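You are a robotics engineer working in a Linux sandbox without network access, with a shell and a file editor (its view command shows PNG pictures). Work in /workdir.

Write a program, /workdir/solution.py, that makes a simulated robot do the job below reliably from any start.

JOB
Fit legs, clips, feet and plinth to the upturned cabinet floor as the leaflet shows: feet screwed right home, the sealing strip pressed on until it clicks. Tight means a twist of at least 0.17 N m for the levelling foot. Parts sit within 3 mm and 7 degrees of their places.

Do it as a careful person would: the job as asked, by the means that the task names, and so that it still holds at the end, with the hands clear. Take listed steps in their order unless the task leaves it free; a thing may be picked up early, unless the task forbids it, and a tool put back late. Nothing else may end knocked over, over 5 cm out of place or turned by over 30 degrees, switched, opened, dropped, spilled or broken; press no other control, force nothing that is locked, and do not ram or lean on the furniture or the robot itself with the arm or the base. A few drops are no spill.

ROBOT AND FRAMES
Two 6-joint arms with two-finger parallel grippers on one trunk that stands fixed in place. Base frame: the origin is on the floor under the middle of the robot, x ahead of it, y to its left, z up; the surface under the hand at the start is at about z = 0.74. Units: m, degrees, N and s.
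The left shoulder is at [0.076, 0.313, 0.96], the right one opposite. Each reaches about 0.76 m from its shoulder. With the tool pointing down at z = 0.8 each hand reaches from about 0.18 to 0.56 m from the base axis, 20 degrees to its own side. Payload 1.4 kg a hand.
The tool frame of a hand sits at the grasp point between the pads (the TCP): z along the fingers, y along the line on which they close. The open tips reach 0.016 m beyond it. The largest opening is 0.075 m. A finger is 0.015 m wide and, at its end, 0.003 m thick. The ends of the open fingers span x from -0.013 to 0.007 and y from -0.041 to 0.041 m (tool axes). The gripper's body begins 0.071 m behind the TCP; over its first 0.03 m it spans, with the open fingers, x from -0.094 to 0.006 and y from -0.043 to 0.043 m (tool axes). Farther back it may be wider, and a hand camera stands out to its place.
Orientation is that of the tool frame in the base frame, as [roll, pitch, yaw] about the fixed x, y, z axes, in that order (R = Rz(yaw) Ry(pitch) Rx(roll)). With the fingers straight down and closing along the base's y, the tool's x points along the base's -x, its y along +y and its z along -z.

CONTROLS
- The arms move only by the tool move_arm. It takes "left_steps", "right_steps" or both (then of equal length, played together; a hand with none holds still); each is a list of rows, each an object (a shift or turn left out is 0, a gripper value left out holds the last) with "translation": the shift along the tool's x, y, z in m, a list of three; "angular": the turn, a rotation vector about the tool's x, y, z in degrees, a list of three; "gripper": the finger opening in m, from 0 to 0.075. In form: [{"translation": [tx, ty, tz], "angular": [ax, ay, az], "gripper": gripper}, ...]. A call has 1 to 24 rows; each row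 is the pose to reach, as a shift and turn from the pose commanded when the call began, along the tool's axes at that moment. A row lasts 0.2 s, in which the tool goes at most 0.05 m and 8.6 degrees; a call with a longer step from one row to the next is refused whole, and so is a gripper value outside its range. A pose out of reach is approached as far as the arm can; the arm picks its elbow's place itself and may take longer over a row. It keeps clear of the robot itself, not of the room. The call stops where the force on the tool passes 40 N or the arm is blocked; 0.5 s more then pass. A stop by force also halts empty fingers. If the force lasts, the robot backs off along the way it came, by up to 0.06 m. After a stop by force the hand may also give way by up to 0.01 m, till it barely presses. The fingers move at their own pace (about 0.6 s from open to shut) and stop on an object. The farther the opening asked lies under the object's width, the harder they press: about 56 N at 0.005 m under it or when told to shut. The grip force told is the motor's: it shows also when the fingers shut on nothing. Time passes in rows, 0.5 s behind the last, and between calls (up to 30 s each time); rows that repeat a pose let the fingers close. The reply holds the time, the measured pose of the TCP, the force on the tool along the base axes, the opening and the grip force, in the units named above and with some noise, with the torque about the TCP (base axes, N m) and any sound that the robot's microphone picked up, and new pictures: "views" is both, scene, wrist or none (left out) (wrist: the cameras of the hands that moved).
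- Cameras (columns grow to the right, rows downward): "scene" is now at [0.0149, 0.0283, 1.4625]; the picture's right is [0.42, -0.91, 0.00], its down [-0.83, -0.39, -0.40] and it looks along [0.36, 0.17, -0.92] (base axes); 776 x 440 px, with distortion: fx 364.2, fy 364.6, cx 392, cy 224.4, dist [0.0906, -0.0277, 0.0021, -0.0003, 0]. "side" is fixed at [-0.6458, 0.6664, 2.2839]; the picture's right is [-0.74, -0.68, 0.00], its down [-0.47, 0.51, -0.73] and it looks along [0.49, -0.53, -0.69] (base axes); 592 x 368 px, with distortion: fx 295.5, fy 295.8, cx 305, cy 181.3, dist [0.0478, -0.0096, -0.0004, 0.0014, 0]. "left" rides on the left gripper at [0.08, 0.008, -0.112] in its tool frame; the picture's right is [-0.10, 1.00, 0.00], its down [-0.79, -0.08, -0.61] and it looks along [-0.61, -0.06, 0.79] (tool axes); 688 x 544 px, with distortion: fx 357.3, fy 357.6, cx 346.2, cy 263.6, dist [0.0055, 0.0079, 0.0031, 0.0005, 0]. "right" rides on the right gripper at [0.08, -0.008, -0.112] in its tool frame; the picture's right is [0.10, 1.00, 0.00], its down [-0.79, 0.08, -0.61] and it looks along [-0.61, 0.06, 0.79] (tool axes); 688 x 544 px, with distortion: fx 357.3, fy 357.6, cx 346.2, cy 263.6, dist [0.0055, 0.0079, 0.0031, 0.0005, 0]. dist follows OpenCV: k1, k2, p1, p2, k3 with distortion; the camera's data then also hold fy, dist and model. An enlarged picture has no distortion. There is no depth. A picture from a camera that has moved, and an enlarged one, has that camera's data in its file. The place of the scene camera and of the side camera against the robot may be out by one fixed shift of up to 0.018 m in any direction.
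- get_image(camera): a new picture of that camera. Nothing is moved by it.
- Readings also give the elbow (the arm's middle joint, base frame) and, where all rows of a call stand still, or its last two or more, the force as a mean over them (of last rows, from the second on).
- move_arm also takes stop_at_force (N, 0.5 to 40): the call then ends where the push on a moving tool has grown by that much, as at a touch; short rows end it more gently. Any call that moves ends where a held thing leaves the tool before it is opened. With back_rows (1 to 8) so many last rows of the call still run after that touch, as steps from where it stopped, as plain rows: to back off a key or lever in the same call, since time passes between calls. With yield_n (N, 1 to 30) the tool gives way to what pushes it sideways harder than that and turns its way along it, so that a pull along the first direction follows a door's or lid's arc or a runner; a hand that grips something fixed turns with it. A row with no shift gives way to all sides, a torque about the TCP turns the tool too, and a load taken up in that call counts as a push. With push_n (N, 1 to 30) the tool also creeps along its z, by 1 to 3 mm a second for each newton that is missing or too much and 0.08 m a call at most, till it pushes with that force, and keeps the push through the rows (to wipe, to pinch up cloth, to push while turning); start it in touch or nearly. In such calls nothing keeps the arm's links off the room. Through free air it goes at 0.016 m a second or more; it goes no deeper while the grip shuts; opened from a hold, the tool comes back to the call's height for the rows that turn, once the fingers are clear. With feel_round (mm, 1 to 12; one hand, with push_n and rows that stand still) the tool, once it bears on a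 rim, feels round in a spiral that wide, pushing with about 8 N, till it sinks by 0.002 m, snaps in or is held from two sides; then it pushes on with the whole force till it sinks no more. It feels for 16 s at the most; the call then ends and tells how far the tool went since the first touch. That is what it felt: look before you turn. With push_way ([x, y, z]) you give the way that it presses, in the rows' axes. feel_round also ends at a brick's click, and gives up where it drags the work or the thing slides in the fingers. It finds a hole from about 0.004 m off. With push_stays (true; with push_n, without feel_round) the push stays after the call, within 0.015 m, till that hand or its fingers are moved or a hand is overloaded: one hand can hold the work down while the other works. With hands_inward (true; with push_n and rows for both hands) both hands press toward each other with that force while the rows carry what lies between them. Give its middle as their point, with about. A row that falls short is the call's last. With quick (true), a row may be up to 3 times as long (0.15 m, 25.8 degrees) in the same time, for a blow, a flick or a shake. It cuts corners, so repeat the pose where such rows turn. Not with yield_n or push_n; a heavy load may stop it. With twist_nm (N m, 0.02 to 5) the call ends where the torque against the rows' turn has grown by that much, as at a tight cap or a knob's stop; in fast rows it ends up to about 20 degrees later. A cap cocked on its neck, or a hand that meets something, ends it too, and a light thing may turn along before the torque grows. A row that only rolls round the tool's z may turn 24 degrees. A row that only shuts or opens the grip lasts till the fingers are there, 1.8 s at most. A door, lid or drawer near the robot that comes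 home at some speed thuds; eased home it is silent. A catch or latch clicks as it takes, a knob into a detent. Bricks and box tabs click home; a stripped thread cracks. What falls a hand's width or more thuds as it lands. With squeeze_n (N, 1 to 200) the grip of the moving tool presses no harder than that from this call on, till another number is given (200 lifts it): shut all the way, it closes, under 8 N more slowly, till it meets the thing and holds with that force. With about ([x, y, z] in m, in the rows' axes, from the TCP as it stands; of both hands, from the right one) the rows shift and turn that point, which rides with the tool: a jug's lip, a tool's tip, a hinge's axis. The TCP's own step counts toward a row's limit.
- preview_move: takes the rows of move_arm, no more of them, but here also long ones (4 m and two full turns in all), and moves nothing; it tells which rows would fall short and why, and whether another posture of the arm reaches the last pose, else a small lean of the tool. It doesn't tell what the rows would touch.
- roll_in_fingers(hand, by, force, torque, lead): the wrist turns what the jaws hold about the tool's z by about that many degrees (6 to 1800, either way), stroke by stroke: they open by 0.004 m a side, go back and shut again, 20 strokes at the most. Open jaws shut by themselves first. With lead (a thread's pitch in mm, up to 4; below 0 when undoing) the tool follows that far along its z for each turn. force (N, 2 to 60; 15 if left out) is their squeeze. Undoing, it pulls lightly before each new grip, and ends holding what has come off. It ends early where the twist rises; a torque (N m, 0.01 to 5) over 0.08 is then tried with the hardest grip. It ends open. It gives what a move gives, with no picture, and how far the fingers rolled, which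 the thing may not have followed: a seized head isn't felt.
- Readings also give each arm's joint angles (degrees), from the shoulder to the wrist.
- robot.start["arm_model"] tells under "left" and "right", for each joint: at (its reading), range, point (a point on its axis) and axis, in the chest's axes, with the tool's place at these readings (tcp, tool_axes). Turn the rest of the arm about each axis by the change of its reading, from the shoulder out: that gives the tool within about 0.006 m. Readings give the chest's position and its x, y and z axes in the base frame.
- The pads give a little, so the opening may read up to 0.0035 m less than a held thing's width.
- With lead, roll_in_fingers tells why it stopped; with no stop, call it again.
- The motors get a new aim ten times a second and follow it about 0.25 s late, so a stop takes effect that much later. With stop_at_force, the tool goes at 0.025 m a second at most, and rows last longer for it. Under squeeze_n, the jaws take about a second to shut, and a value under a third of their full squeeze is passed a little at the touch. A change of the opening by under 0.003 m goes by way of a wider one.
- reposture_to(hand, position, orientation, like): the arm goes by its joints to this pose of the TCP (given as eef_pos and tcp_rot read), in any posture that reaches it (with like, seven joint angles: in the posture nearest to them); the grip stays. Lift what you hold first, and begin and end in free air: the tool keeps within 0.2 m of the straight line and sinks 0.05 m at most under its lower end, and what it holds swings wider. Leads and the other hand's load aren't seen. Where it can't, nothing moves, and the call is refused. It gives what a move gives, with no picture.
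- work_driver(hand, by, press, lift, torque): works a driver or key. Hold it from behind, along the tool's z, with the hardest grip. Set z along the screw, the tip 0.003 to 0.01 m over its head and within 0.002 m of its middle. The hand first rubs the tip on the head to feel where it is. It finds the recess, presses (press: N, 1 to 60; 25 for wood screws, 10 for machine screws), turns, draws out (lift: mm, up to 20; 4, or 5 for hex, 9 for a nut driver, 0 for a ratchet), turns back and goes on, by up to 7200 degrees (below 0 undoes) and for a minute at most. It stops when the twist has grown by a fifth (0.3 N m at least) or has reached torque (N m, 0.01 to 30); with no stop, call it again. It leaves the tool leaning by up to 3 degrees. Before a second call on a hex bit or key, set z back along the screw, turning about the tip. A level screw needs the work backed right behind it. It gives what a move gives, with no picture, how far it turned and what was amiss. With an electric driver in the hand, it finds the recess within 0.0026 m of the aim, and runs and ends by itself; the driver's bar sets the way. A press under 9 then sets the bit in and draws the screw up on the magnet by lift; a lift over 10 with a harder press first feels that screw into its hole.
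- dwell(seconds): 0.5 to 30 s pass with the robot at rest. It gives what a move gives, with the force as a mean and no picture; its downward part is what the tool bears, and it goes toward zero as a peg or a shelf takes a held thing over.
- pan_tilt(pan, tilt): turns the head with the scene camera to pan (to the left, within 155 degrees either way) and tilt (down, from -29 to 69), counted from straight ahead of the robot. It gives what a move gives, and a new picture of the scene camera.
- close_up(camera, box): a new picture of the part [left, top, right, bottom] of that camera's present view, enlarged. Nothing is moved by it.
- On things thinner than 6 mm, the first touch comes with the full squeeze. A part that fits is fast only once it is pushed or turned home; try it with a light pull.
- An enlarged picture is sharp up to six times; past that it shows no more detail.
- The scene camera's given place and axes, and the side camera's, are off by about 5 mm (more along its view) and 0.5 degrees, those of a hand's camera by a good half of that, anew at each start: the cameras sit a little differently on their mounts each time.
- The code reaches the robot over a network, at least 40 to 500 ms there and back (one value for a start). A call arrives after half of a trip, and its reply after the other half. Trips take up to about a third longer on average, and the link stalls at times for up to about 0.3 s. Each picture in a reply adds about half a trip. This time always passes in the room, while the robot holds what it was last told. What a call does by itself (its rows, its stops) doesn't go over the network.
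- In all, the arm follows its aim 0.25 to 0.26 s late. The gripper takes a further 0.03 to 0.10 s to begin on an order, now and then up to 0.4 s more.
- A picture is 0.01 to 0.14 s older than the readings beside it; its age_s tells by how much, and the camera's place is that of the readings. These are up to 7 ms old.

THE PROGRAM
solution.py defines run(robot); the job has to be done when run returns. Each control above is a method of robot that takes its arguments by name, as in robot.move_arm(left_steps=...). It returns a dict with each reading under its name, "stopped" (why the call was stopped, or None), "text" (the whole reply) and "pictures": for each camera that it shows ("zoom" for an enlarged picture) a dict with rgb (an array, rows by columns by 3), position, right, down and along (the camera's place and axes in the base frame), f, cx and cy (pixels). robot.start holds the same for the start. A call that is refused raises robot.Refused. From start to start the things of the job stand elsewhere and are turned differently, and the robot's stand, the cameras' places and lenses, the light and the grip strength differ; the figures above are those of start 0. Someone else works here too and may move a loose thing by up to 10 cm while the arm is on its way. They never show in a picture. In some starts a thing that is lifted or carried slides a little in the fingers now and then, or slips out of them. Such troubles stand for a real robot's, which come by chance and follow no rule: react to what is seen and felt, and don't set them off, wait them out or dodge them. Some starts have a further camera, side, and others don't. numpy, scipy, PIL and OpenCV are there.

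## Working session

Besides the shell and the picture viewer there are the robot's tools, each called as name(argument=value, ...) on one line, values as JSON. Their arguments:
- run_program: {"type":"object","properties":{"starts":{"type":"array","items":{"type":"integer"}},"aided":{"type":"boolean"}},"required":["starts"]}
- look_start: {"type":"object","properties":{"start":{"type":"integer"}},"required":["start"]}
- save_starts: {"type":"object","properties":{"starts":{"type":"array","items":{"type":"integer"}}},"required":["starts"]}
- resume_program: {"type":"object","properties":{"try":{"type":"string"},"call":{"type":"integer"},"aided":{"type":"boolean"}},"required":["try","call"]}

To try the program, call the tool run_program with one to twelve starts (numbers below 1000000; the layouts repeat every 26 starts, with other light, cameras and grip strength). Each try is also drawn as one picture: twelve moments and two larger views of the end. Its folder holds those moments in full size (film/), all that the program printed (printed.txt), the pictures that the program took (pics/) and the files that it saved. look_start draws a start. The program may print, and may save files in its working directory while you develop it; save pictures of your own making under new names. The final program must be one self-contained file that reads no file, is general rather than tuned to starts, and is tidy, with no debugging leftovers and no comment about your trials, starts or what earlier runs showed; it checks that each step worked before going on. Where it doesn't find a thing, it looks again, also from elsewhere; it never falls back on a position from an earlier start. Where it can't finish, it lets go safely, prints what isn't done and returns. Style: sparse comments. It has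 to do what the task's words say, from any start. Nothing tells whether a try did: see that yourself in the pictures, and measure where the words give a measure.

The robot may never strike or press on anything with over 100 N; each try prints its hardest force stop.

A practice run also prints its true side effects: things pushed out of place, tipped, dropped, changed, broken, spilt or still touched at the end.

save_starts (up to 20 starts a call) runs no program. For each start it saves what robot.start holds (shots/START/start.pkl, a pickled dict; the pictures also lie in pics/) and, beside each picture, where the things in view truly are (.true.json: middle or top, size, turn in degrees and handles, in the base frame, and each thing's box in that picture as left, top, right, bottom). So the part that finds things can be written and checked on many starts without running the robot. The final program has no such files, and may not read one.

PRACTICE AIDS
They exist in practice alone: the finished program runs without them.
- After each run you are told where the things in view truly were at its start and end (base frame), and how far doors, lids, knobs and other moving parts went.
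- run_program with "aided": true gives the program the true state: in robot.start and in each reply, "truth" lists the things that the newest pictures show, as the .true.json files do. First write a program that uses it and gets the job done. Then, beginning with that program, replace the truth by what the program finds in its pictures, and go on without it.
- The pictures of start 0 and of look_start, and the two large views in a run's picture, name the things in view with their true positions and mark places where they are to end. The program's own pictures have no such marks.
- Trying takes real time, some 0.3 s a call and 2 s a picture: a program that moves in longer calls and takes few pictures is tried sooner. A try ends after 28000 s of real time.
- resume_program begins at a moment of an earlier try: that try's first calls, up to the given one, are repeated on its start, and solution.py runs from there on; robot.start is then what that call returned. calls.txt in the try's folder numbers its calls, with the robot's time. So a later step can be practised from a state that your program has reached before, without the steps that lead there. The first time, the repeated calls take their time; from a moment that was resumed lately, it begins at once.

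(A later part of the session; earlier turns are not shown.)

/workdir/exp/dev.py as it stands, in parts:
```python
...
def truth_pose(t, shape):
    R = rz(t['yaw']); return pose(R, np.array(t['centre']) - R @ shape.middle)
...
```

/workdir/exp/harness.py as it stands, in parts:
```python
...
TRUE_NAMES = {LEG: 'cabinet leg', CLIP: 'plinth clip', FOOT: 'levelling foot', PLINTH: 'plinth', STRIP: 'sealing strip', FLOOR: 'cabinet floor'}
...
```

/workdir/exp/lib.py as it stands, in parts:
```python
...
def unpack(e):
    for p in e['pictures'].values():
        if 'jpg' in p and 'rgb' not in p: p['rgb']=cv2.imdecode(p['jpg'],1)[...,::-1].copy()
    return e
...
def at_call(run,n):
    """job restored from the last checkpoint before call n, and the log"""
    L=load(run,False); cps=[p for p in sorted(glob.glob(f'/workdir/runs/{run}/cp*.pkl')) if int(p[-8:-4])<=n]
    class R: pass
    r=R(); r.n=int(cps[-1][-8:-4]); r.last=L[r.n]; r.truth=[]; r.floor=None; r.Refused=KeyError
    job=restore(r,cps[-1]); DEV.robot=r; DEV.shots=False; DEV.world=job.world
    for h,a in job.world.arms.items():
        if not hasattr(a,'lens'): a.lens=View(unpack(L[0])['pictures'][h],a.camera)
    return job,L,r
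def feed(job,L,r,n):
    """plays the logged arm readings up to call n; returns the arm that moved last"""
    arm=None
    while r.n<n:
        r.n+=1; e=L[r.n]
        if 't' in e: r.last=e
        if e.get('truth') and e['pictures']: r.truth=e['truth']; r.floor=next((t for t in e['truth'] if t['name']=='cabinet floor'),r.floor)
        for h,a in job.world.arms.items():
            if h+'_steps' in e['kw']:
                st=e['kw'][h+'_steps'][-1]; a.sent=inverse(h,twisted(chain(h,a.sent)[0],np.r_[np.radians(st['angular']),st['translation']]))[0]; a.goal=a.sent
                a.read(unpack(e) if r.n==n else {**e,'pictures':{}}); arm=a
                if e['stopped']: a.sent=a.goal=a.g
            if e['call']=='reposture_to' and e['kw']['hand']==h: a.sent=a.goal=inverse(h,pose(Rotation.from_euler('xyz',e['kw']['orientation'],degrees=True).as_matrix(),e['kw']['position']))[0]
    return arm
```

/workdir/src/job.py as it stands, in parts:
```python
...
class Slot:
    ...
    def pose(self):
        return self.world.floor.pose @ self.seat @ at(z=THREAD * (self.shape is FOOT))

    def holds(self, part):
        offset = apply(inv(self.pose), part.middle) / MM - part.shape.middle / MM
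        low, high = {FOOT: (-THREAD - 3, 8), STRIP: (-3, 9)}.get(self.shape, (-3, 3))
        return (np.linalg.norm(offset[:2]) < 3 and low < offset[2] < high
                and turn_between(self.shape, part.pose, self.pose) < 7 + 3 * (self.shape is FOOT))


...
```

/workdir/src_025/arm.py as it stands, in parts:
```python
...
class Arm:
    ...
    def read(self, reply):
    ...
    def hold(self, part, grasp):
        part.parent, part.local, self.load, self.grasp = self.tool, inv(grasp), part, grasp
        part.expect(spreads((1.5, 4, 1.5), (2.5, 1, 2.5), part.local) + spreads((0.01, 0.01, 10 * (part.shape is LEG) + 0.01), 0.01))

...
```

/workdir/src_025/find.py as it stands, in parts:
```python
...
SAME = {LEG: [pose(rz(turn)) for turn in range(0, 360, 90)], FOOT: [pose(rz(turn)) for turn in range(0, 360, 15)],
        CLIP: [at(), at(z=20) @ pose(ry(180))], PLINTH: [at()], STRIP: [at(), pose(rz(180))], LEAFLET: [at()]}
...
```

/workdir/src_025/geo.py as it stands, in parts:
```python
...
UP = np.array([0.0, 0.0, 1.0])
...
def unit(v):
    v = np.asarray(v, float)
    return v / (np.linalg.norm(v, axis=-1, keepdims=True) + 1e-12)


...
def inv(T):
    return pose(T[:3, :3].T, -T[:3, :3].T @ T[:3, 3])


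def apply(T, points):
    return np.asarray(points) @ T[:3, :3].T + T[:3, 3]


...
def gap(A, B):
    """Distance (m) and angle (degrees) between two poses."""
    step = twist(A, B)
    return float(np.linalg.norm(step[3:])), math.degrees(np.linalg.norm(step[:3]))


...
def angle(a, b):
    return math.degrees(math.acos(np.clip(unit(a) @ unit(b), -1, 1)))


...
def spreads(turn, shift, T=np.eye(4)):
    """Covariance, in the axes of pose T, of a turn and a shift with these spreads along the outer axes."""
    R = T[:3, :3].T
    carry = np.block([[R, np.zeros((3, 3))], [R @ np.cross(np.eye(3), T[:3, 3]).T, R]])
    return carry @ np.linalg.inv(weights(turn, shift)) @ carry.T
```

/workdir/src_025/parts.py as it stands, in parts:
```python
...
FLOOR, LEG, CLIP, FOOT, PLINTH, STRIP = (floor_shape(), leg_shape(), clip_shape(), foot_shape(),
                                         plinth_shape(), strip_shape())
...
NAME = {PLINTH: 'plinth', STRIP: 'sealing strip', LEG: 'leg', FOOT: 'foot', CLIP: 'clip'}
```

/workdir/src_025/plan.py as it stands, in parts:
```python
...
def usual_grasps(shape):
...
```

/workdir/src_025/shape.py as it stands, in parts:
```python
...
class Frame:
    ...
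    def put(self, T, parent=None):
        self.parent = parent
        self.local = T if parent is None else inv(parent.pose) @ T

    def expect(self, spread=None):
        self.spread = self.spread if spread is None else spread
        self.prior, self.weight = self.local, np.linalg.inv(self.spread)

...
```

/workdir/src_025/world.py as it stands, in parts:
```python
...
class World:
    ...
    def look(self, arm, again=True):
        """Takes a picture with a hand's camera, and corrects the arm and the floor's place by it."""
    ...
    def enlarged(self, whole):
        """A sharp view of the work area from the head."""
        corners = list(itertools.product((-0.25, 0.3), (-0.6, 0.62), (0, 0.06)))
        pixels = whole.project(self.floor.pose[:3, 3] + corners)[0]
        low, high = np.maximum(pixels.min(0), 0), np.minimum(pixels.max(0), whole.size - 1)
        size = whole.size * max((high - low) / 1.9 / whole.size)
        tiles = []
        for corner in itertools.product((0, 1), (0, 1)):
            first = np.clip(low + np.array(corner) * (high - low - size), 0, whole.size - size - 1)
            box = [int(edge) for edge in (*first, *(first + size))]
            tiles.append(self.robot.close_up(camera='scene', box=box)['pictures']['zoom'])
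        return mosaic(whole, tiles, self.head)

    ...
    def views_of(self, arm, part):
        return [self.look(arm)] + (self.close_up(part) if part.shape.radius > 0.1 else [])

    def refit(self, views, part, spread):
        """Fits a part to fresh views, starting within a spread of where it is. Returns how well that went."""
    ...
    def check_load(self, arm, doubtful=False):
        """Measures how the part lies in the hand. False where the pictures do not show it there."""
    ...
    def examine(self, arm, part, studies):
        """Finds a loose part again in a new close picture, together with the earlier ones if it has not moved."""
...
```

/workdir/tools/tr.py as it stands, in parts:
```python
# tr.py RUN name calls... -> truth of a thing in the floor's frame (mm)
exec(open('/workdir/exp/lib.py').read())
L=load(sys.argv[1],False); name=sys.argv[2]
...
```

View /workdir/out/a.png

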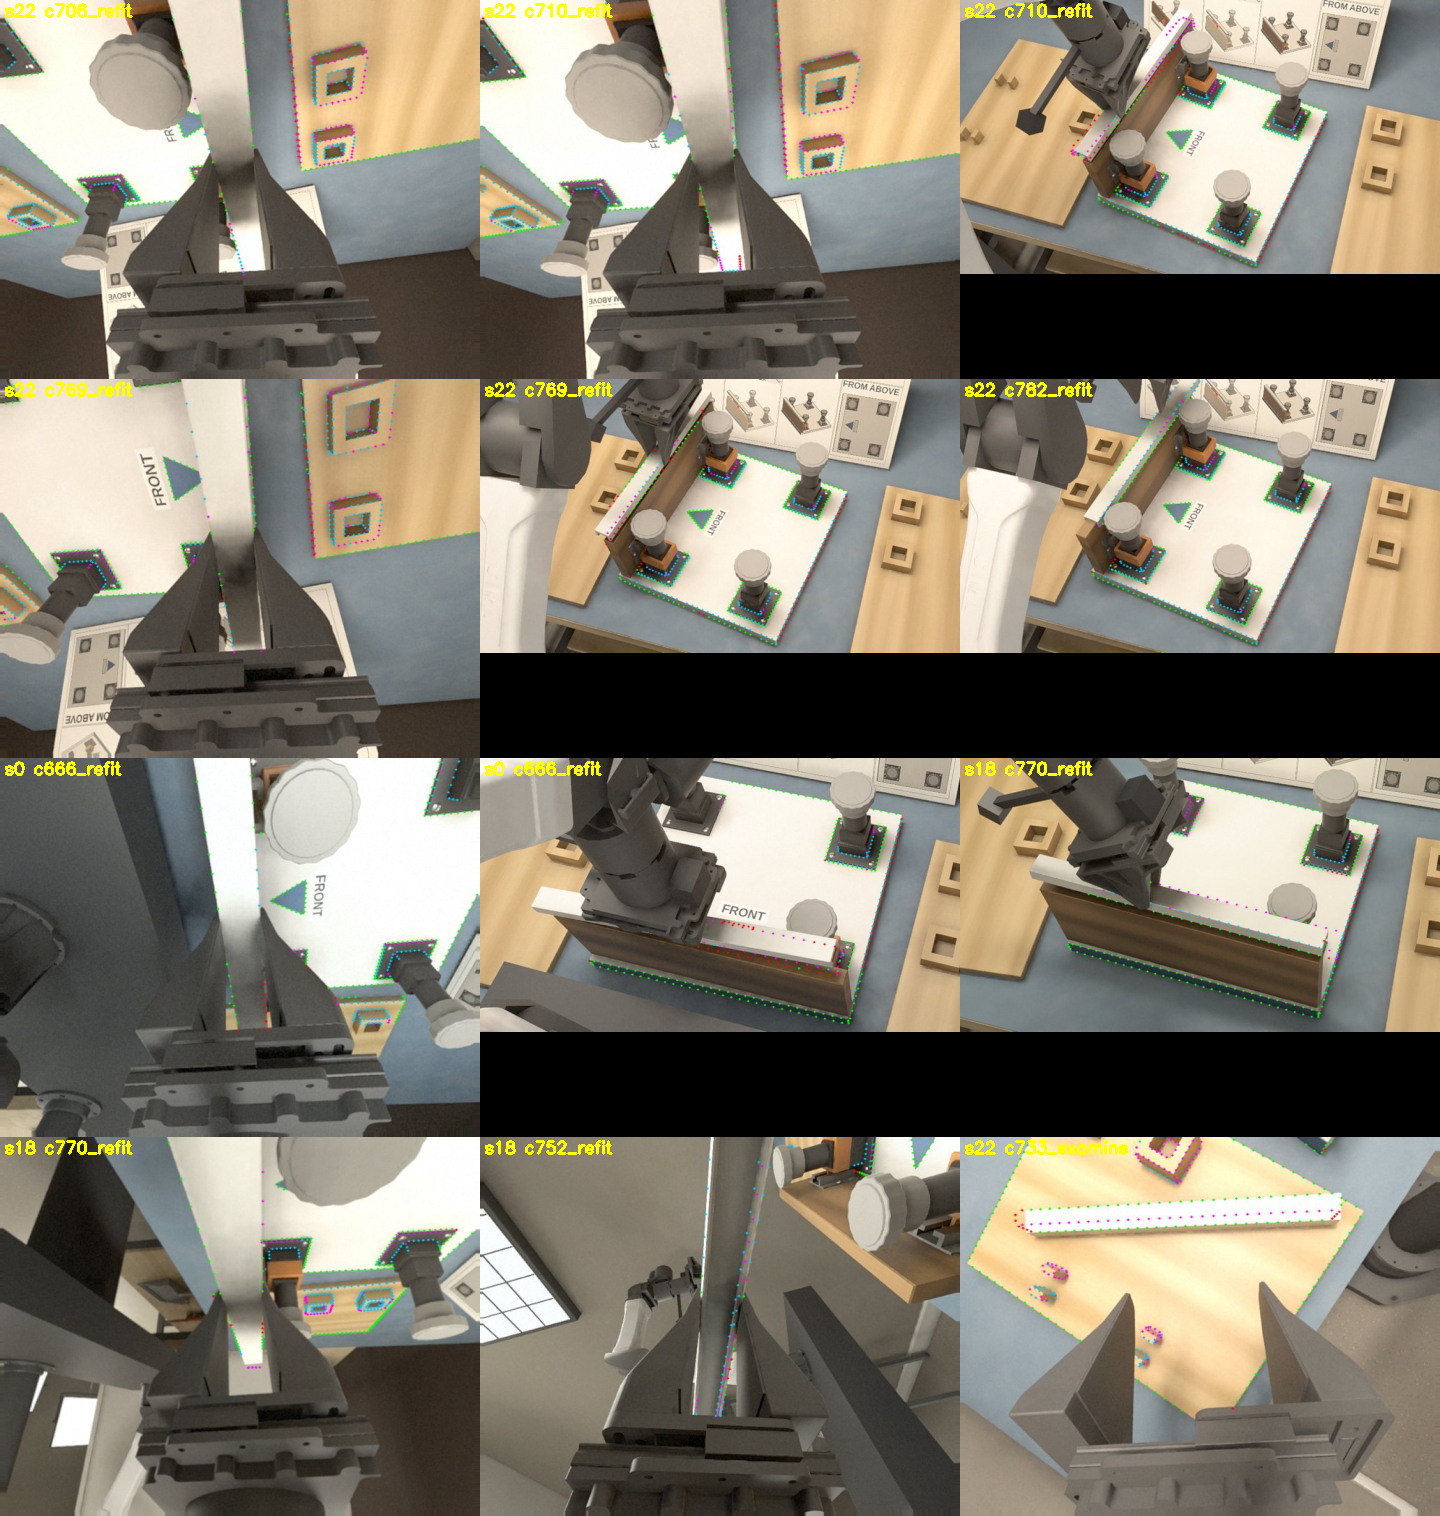

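```bash
cd /workdir; sed -n 1,125p src/shape.py; sed -n 55,100p src/parts.py
```

```text
# ---------------------------------------------------------------- shapes

FACES = 18
BLACK, WHITE, BLUE, WOOD, BROWN, ORANGE, GREY, PALE, STEEL, ROBOT, TABLE, UNKNOWN = range(12)


class Shape:
    """Convex solids, given in mm, and the edges by which they are found in pictures."""

    def __init__(self, spacing=4.0):
        self.spacing = spacing
        self.solids, self.lines, self.barrels = [], [], []

    def solid(self, material, corners):
        self.solids.append((material, np.asarray(corners, float) * MM))

    def line(self, a, b):
        a, b = np.asarray(a, float), np.asarray(b, float)
        count = int(np.clip(np.linalg.norm(b - a) / self.spacing + 0.37, 1, 30))
        for share in (np.arange(count) + 0.75) / (count + 0.5):
            self.lines.append(np.concatenate([(a + share * (b - a)) * MM, unit(b - a)]))

    def outline(self, x, y, z):
        corners = np.array(list(itertools.product(x, y, z)), float)
        for i, j in itertools.combinations(range(8), 2):
            if i ^ j in (1, 2, 4):
                self.line(corners[i], corners[j])

    def block(self, material, x, y, z):
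        self.solid(material, list(itertools.product(x, y, z)))

    def box(self, material, x, y, z):
        self.block(material, x, y, z)
        self.outline(x, y, z)

    def square(self, material, side, z, cx=0.0, cy=0.0):
        self.box(material, (cx - side / 2, cx + side / 2), (cy - side / 2, cy + side / 2), z)

    def chamfer(self, material, sides, z):
        rings = [[(x * side / 2, y * side / 2, h) for x, y in ((-1, -1), (1, -1), (1, 1), (-1, 1))]
                 for side, h in zip(sides, z)]
        self.solid(material, rings[0] + rings[1])
        for i in range(4):
            self.line(rings[1][i - 1], rings[1][i])

    def collar(self, material, outer, inner, z, cx=0.0, cy=0.0):
        a, b = outer / 2, inner / 2
        for s in (-1, 1):
            self.block(material, (cx + s * b, cx + s * a), (cy - a, cy + a), z)
            self.block(material, (cx - b, cx + b), (cy + s * b, cy + s * a), z)
        for h in (a, b):
            self.outline((cx - h, cx + h), (cy - h, cy + h), z)

    def circle(self, diameter, z):
        count = int(diameter * math.pi / self.spacing + 0.37)
        for t in np.arange(count) * 2 * math.pi / count:
            c, s = math.cos(t), math.sin(t)
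            self.lines.append(np.array([c * diameter / 2 * MM, s * diameter / 2 * MM, z * MM, -s, c, 0]))

    def cylinder(self, material, diameter, z):
        r = diameter / 2 * 1.01
        self.solid(material, [(r * math.cos(t), r * math.sin(t), h)
                              for t in np.arange(16) * math.pi / 8 for h in z])
        for h in z:
            self.circle(diameter, h)
        count = max(1, int((z[1] - z[0]) / self.spacing * 1.5))
        for share in (np.arange(count) + 0.5) / count:
            self.barrels += [(side * diameter / 2 * MM, (z[0] + share * (z[1] - z[0])) * MM) for side in (-1, 1)]

    def done(self):
        self.planes = np.zeros((len(self.solids), FACES, 4))
        self.planes[:, :, 3] = -1.0
        for planes, (_, corners) in zip(self.planes, self.solids):
            faces = ConvexHull(corners).equations
            faces = faces[np.unique(faces.round(5) + 0.0, axis=0, return_index=True)[1]]
            planes[:len(faces)] = faces
        self.materials = np.array([material for material, _ in self.solids])
        self.centres = np.array([(c.min(0) + c.max(0)) / 2 for _, c in self.solids])
        self.radii = np.array([np.linalg.norm(np.ptp(c, axis=0)) / 2 for _, c in self.solids])
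        self.corners = np.concatenate([c for _, c in self.solids])
        self.middle = (self.corners.min(0) + self.corners.max(0)) / 2
        self.radius = np.linalg.norm(self.corners - self.middle, axis=1).max()
        self.lines = np.array(self.lines).reshape(-1, 6)
        self.barrels = np.array(self.barrels).reshape(-1, 2)
        return self

    def edges(self, eye):
        """Points and directions of the edges, with the contours seen from the eye."""
        if not len(self.barrels):
            return self.lines
        r, z = self.barrels.T
        t = math.atan2(eye[1], eye[0]) + np.sign(r) * np.arccos(np.minimum(abs(r) / (math.hypot(*eye[:2]) + 1e-9), 1))
        contour = np.stack([abs(r) * np.cos(t), abs(r) * np.sin(t), z, 0 * z, 0 * z, 0 * z + 1], 1)
        return np.concatenate([self.lines, contour])


class Frame:
    """A pose that rides on its parent; a fit pulls it toward its prior by its weight."""

    def __init__(self, local, parent=None, shape=None, name=''):
        self.local, self.parent, self.shape, self.name = local, parent, shape, name
        self.spread = spreads(10, 20)
        self.expect()

    @property
    def pose(self):
        return self.local if self.parent is None else self.parent.pose @ self.local

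    @property
    def middle(self):
        return apply(self.pose, self.shape.middle)

    def put(self, T, parent=None):
        self.parent = parent
        self.local = T if parent is None else inv(parent.pose) @ T

    def expect(self, spread=None):
        self.spread = self.spread if spread is None else spread
        self.prior, self.weight = self.local, np.linalg.inv(self.spread)

    def doubt(self, turn, shift):
        self.spread = self.spread + spreads(turn, shift)

    def rides(self, other):

def foot_shape():
    s = Shape(3)
    s.cylinder(GREY, 36.1, (0, 18.7))
    s.cylinder(BLACK, 22, (-0.1, 1))
    s.cylinder(GREY, 49, (18.7, 29))
    s.cylinder(GREY, 41.7, (29, 31))
    return s.done()


def plinth_shape():
    s = Shape(5)
    s.box(BROWN, (-150, 150), (-16, 0), (0, 100))
    for x in (-105, 105):
        s.box(STEEL, (x - 24, x + 24), (0, 2), (13.5, 60.3))
        for k in (-1, 1):
            s.box(STEEL, (x + k * 10.5, x + k * 14.6), (2, 7.8), (13.5, 60.3))
            s.box(STEEL, (x + k * 4.45, x + k * 14.6), (7.8, 11.7), (13.5, 60.3))
    return s.done()


def strip_shape():
    s = Shape(6)
    s.block(PALE, (-150, 150), (-11.3, 11.3), (11, 14))
    for k in (-1, 1):
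        s.block(PALE, (-150, 150), (k * 8.8, k * 11.3), (0, 11))
    s.outline((-150, 150), (-11.3, 11.3), (0, 14))
    s.outline((-150, 150), (-8.8, 8.8), (0, 11))
    return s.done()


def leaflet_shape(material):
    s = Shape(8)
    sheet = [(-210, 0, 0), (210, 0, 0), (210, 151, 262), (-210, 151, 262)]
    s.solid(material, sheet + [(x, y + 3, z) for x, y, z in sheet])
    s.solid(UNKNOWN, [(x, y, z) for x in (-190, 190) for y, z in ((6, 0), (140, 232), (193, 0))])
    for i in range(4):
        s.line(sheet[i - 1], sheet[i])
    return s.done()


FINGER = [(14.7, -5.9, 6.0, 2.9), (-15, -27.6, 8.0, 6.6), (-42, -58, 10.7, 14.5), (-55, -90, 12, 18.7), (-69, -95, 6, 28)]


def finger_shape(side):
    s = Shape()
```

```bash
cd /workdir; grep -n "Shape(" src/parts.py | head; cat > exp/bench_long.py <<'EOF'
exec(open('/workdir/exp/lib.py').read())
import re,io,contextlib
# replays examine / check_load / after-insert refit of long parts; prints errors against truth in the part's axes
def err(part,r,W):
    T=[t for t in r.truth if t['name']==TRUE_NAMES[part.shape]]
    if not T or r.floor is None: return None
    t=T[0]; d=apply(W.floor.pose@inv(truth_pose(r.floor,FLOOR)),t['centre'])-part.middle
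    return np.r_[part.pose[:3,:3].T@d*1e3, angle(part.pose[:3,2],UP)-t['tilt']]
name=sys.argv[1]; shape={'strip':STRIP,'plinth':PLINTH}[name]; ims=[]
for run in sys.argv[2:]:
    txt=open(f'/workdir/runs/{run}/out.txt').read()
    ev=sorted({(int(c),k) for c,k in re.findall(r'\[(\d+) \d+\] (refit|examine) '+NAME[shape],txt)})
    fitted={int(c) for c in re.findall(r'\[(\d+) \d+\] (?:FITTED '+NAME[shape]+'|TROUBLE the '+NAME[shape]+' is not in its place)',txt)}
    cps=[int(p[-8:-4]) for p in sorted(glob.glob(f'/workdir/runs/{run}/cp*.pkl'))]; seg=None; out=[]
    for c,k in ev:
        if not any(p<c for p in cps): continue
        s=max(p for p in cps if p<c)
        if s!=seg:
            job,L,r=at_call(run,s); W=job.world; seg=s; studies=[]; dead=False
            for e in L[:s+1]:
                if e.get('truth') and e['pictures']: r.floor=next((t for t in e['truth'] if t['name']=='cabinet floor'),r.floor)
            part=next((p for p in W.parts if p.shape is shape),None); _l=W.look; W.look=lambda a,again=False,_l=_l:_l(a,False)
        if part is None or dead: continue
        zoom=L[c]['call']=='close_up'; arm=None
        with contextlib.redirect_stdout(io.StringIO()) as so:
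            try:
                while r.n<c-zoom:
                    a=feed(job,L,r,r.n+1); e=L[r.n]
                    if a is None: continue
                    arm=a; g=e['kw'][a.hand+'_steps'][-1].get('gripper')
                    if g==0 and a.load is None and a.grip_force>20 and 0.012<a.width<0.03:
                        G=inv(part.pose)@a.pose; U=usual_grasps(shape); a.partner.load=None
                        y=np.array([0,np.sign(G[1,1]),0]); z=unit(G[:3,2]*[1,0,1]); G=pose(np.stack([np.cross(y,z),y,z],1),[G[0,3],U.poses[0,1,3],G[2,3]]); a.hold(part,G)
                    if g and g>0.02 and a.load is not None and a.grip_force<10: part.put(part.pose); a.load=None
                    if a.picture is not None and r.n<c-zoom: W.look(a)
                truth=r.truth
                if zoom: r.close_up=lambda **kw:unpack(L[c])
                t0=time.time(); tag='?'
                if k=='examine': tag='ex %.2f'%W.examine(arm,part,studies)
                elif arm.load is not None: arm.mishaps=0; tag='held %d m%d'%(W.check_load(arm,shape is PLINTH),arm.mishaps)
                elif c in fitted:
                    slot=next(s for s in job.slots if s.shape is shape); same=min(SAME[shape],key=lambda S:gap(slot.pose@S,part.pose)[1]); views=W.views_of(arm,part); part.put(slot.pose@same); part.expect(spreads(1.5,(0.8,0.8,5)))
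                    sh,_=W.refit(views,part,spreads(2,(2,2,6))); tag='seat %.2f %d'%(sh,slot.holds(part))
                else: continue
            except Trouble as tr: tag='TROUBLE'; dead=True
        e=err(part,r,W); bad=e is not None and (np.linalg.norm(e[:3])>(3 if tag[:2]=='se' else 5) or abs(e[3])>3.5) or tag in('TROUBLE',) or tag.startswith('held 0') or tag.endswith('m2')
        out.append('%s%d %s %s'%('**' if bad else '',c,tag,'' if e is None else ','.join('%.0f'%(round(v)+0.0) for v in e)) if bad or os.environ.get('ALL') else '.')
        if os.environ.get('V')==str(c): print(so.getvalue())
    print(run,' '.join(out),flush=True)
EOF
R=$(grep -l "refit sealing" runs/02[1-5]_start*/out.txt | cut -d/ -f2); echo $R | wc -w; time (echo $R | xargs -n4 -P2 python3 exp/bench_long.py strip 2>&1 | sort)
```

```text
12:    s = Shape(6)
26:    s = Shape(6)
37:    s = Shape(3)
49:    s = Shape(2.5)
57:    s = Shape(3)
66:    s = Shape(5)
77:    s = Shape(6)
87:    s = Shape(8)
100:    s = Shape()
108:    s = Shape()
15
022_start1 **798 ex 2.00 -6,1,-1,2 . . . . .
024_start0 . . . **664 held 1 m2 0,0,0,0 . .
024_start11 . . . **822 ex 1.83 1,0,4,4 . . **835 held 1 m0 5,-1,-1,1 . . . . . . . **885 seat 0.84 0 5,0,-2,3
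024_start2 . . . . . . .
024_start5 . . . . . .
024_start6 . **690 ex 1.76 4,0,0,4 **691 ex 1.75 4,0,0,4 **699 held 1 m0 13,0,0,0 . . . . . . .
025_start0 . . . **666 held 0 m0 -6,1,6,-5 . . .
025_start14 . . . . **740 held 1 m0 -2,1,-1,-4 .
025_start18 **737 ex 1.83 -5,0,-2,-2 **738 ex 1.81 -1,-2,0,-8 **739 ex 1.87 -1,-1,0,-6 **740 ex 1.88 -3,-1,-1,-4 . **752 held 1 m0 -3,-1,4,-10 . . .
025_start22 . . . . . . . . **710 held 0 m0 1,-1,-1,-3 **717 held 1 m0 0,0,1,177 . **733 ex 1.91 4,-3,-2,91 **734 ex 1.59 3,-6,-2,84 **743 ex 1.79 -6,5,0,86 **744 ex 1.80 1,5,0,86 . **754 ex 1.98 -1,1,-1,4 . . . . . . . . **804 held 0 m0 0,0,0,-1 . .
025_start24 **655 ex 2.00 -3,-1,1,180 . . .
025_start3 . . . . . **654 held 1 m0 5,2,-7,2 . **668 held 0 m0 -2,1,-3,0 . . **685 seat 0.99 0 3,-1,-3,2 . . .
025_start7 . . **653 held 1 m2 36,1,1,1 . . .
025_start8 . . . . . .
025_start9 . . . . . . . . . . . .
real	0m58.885s
user	1m36.119s
sys	0m1.959s
```

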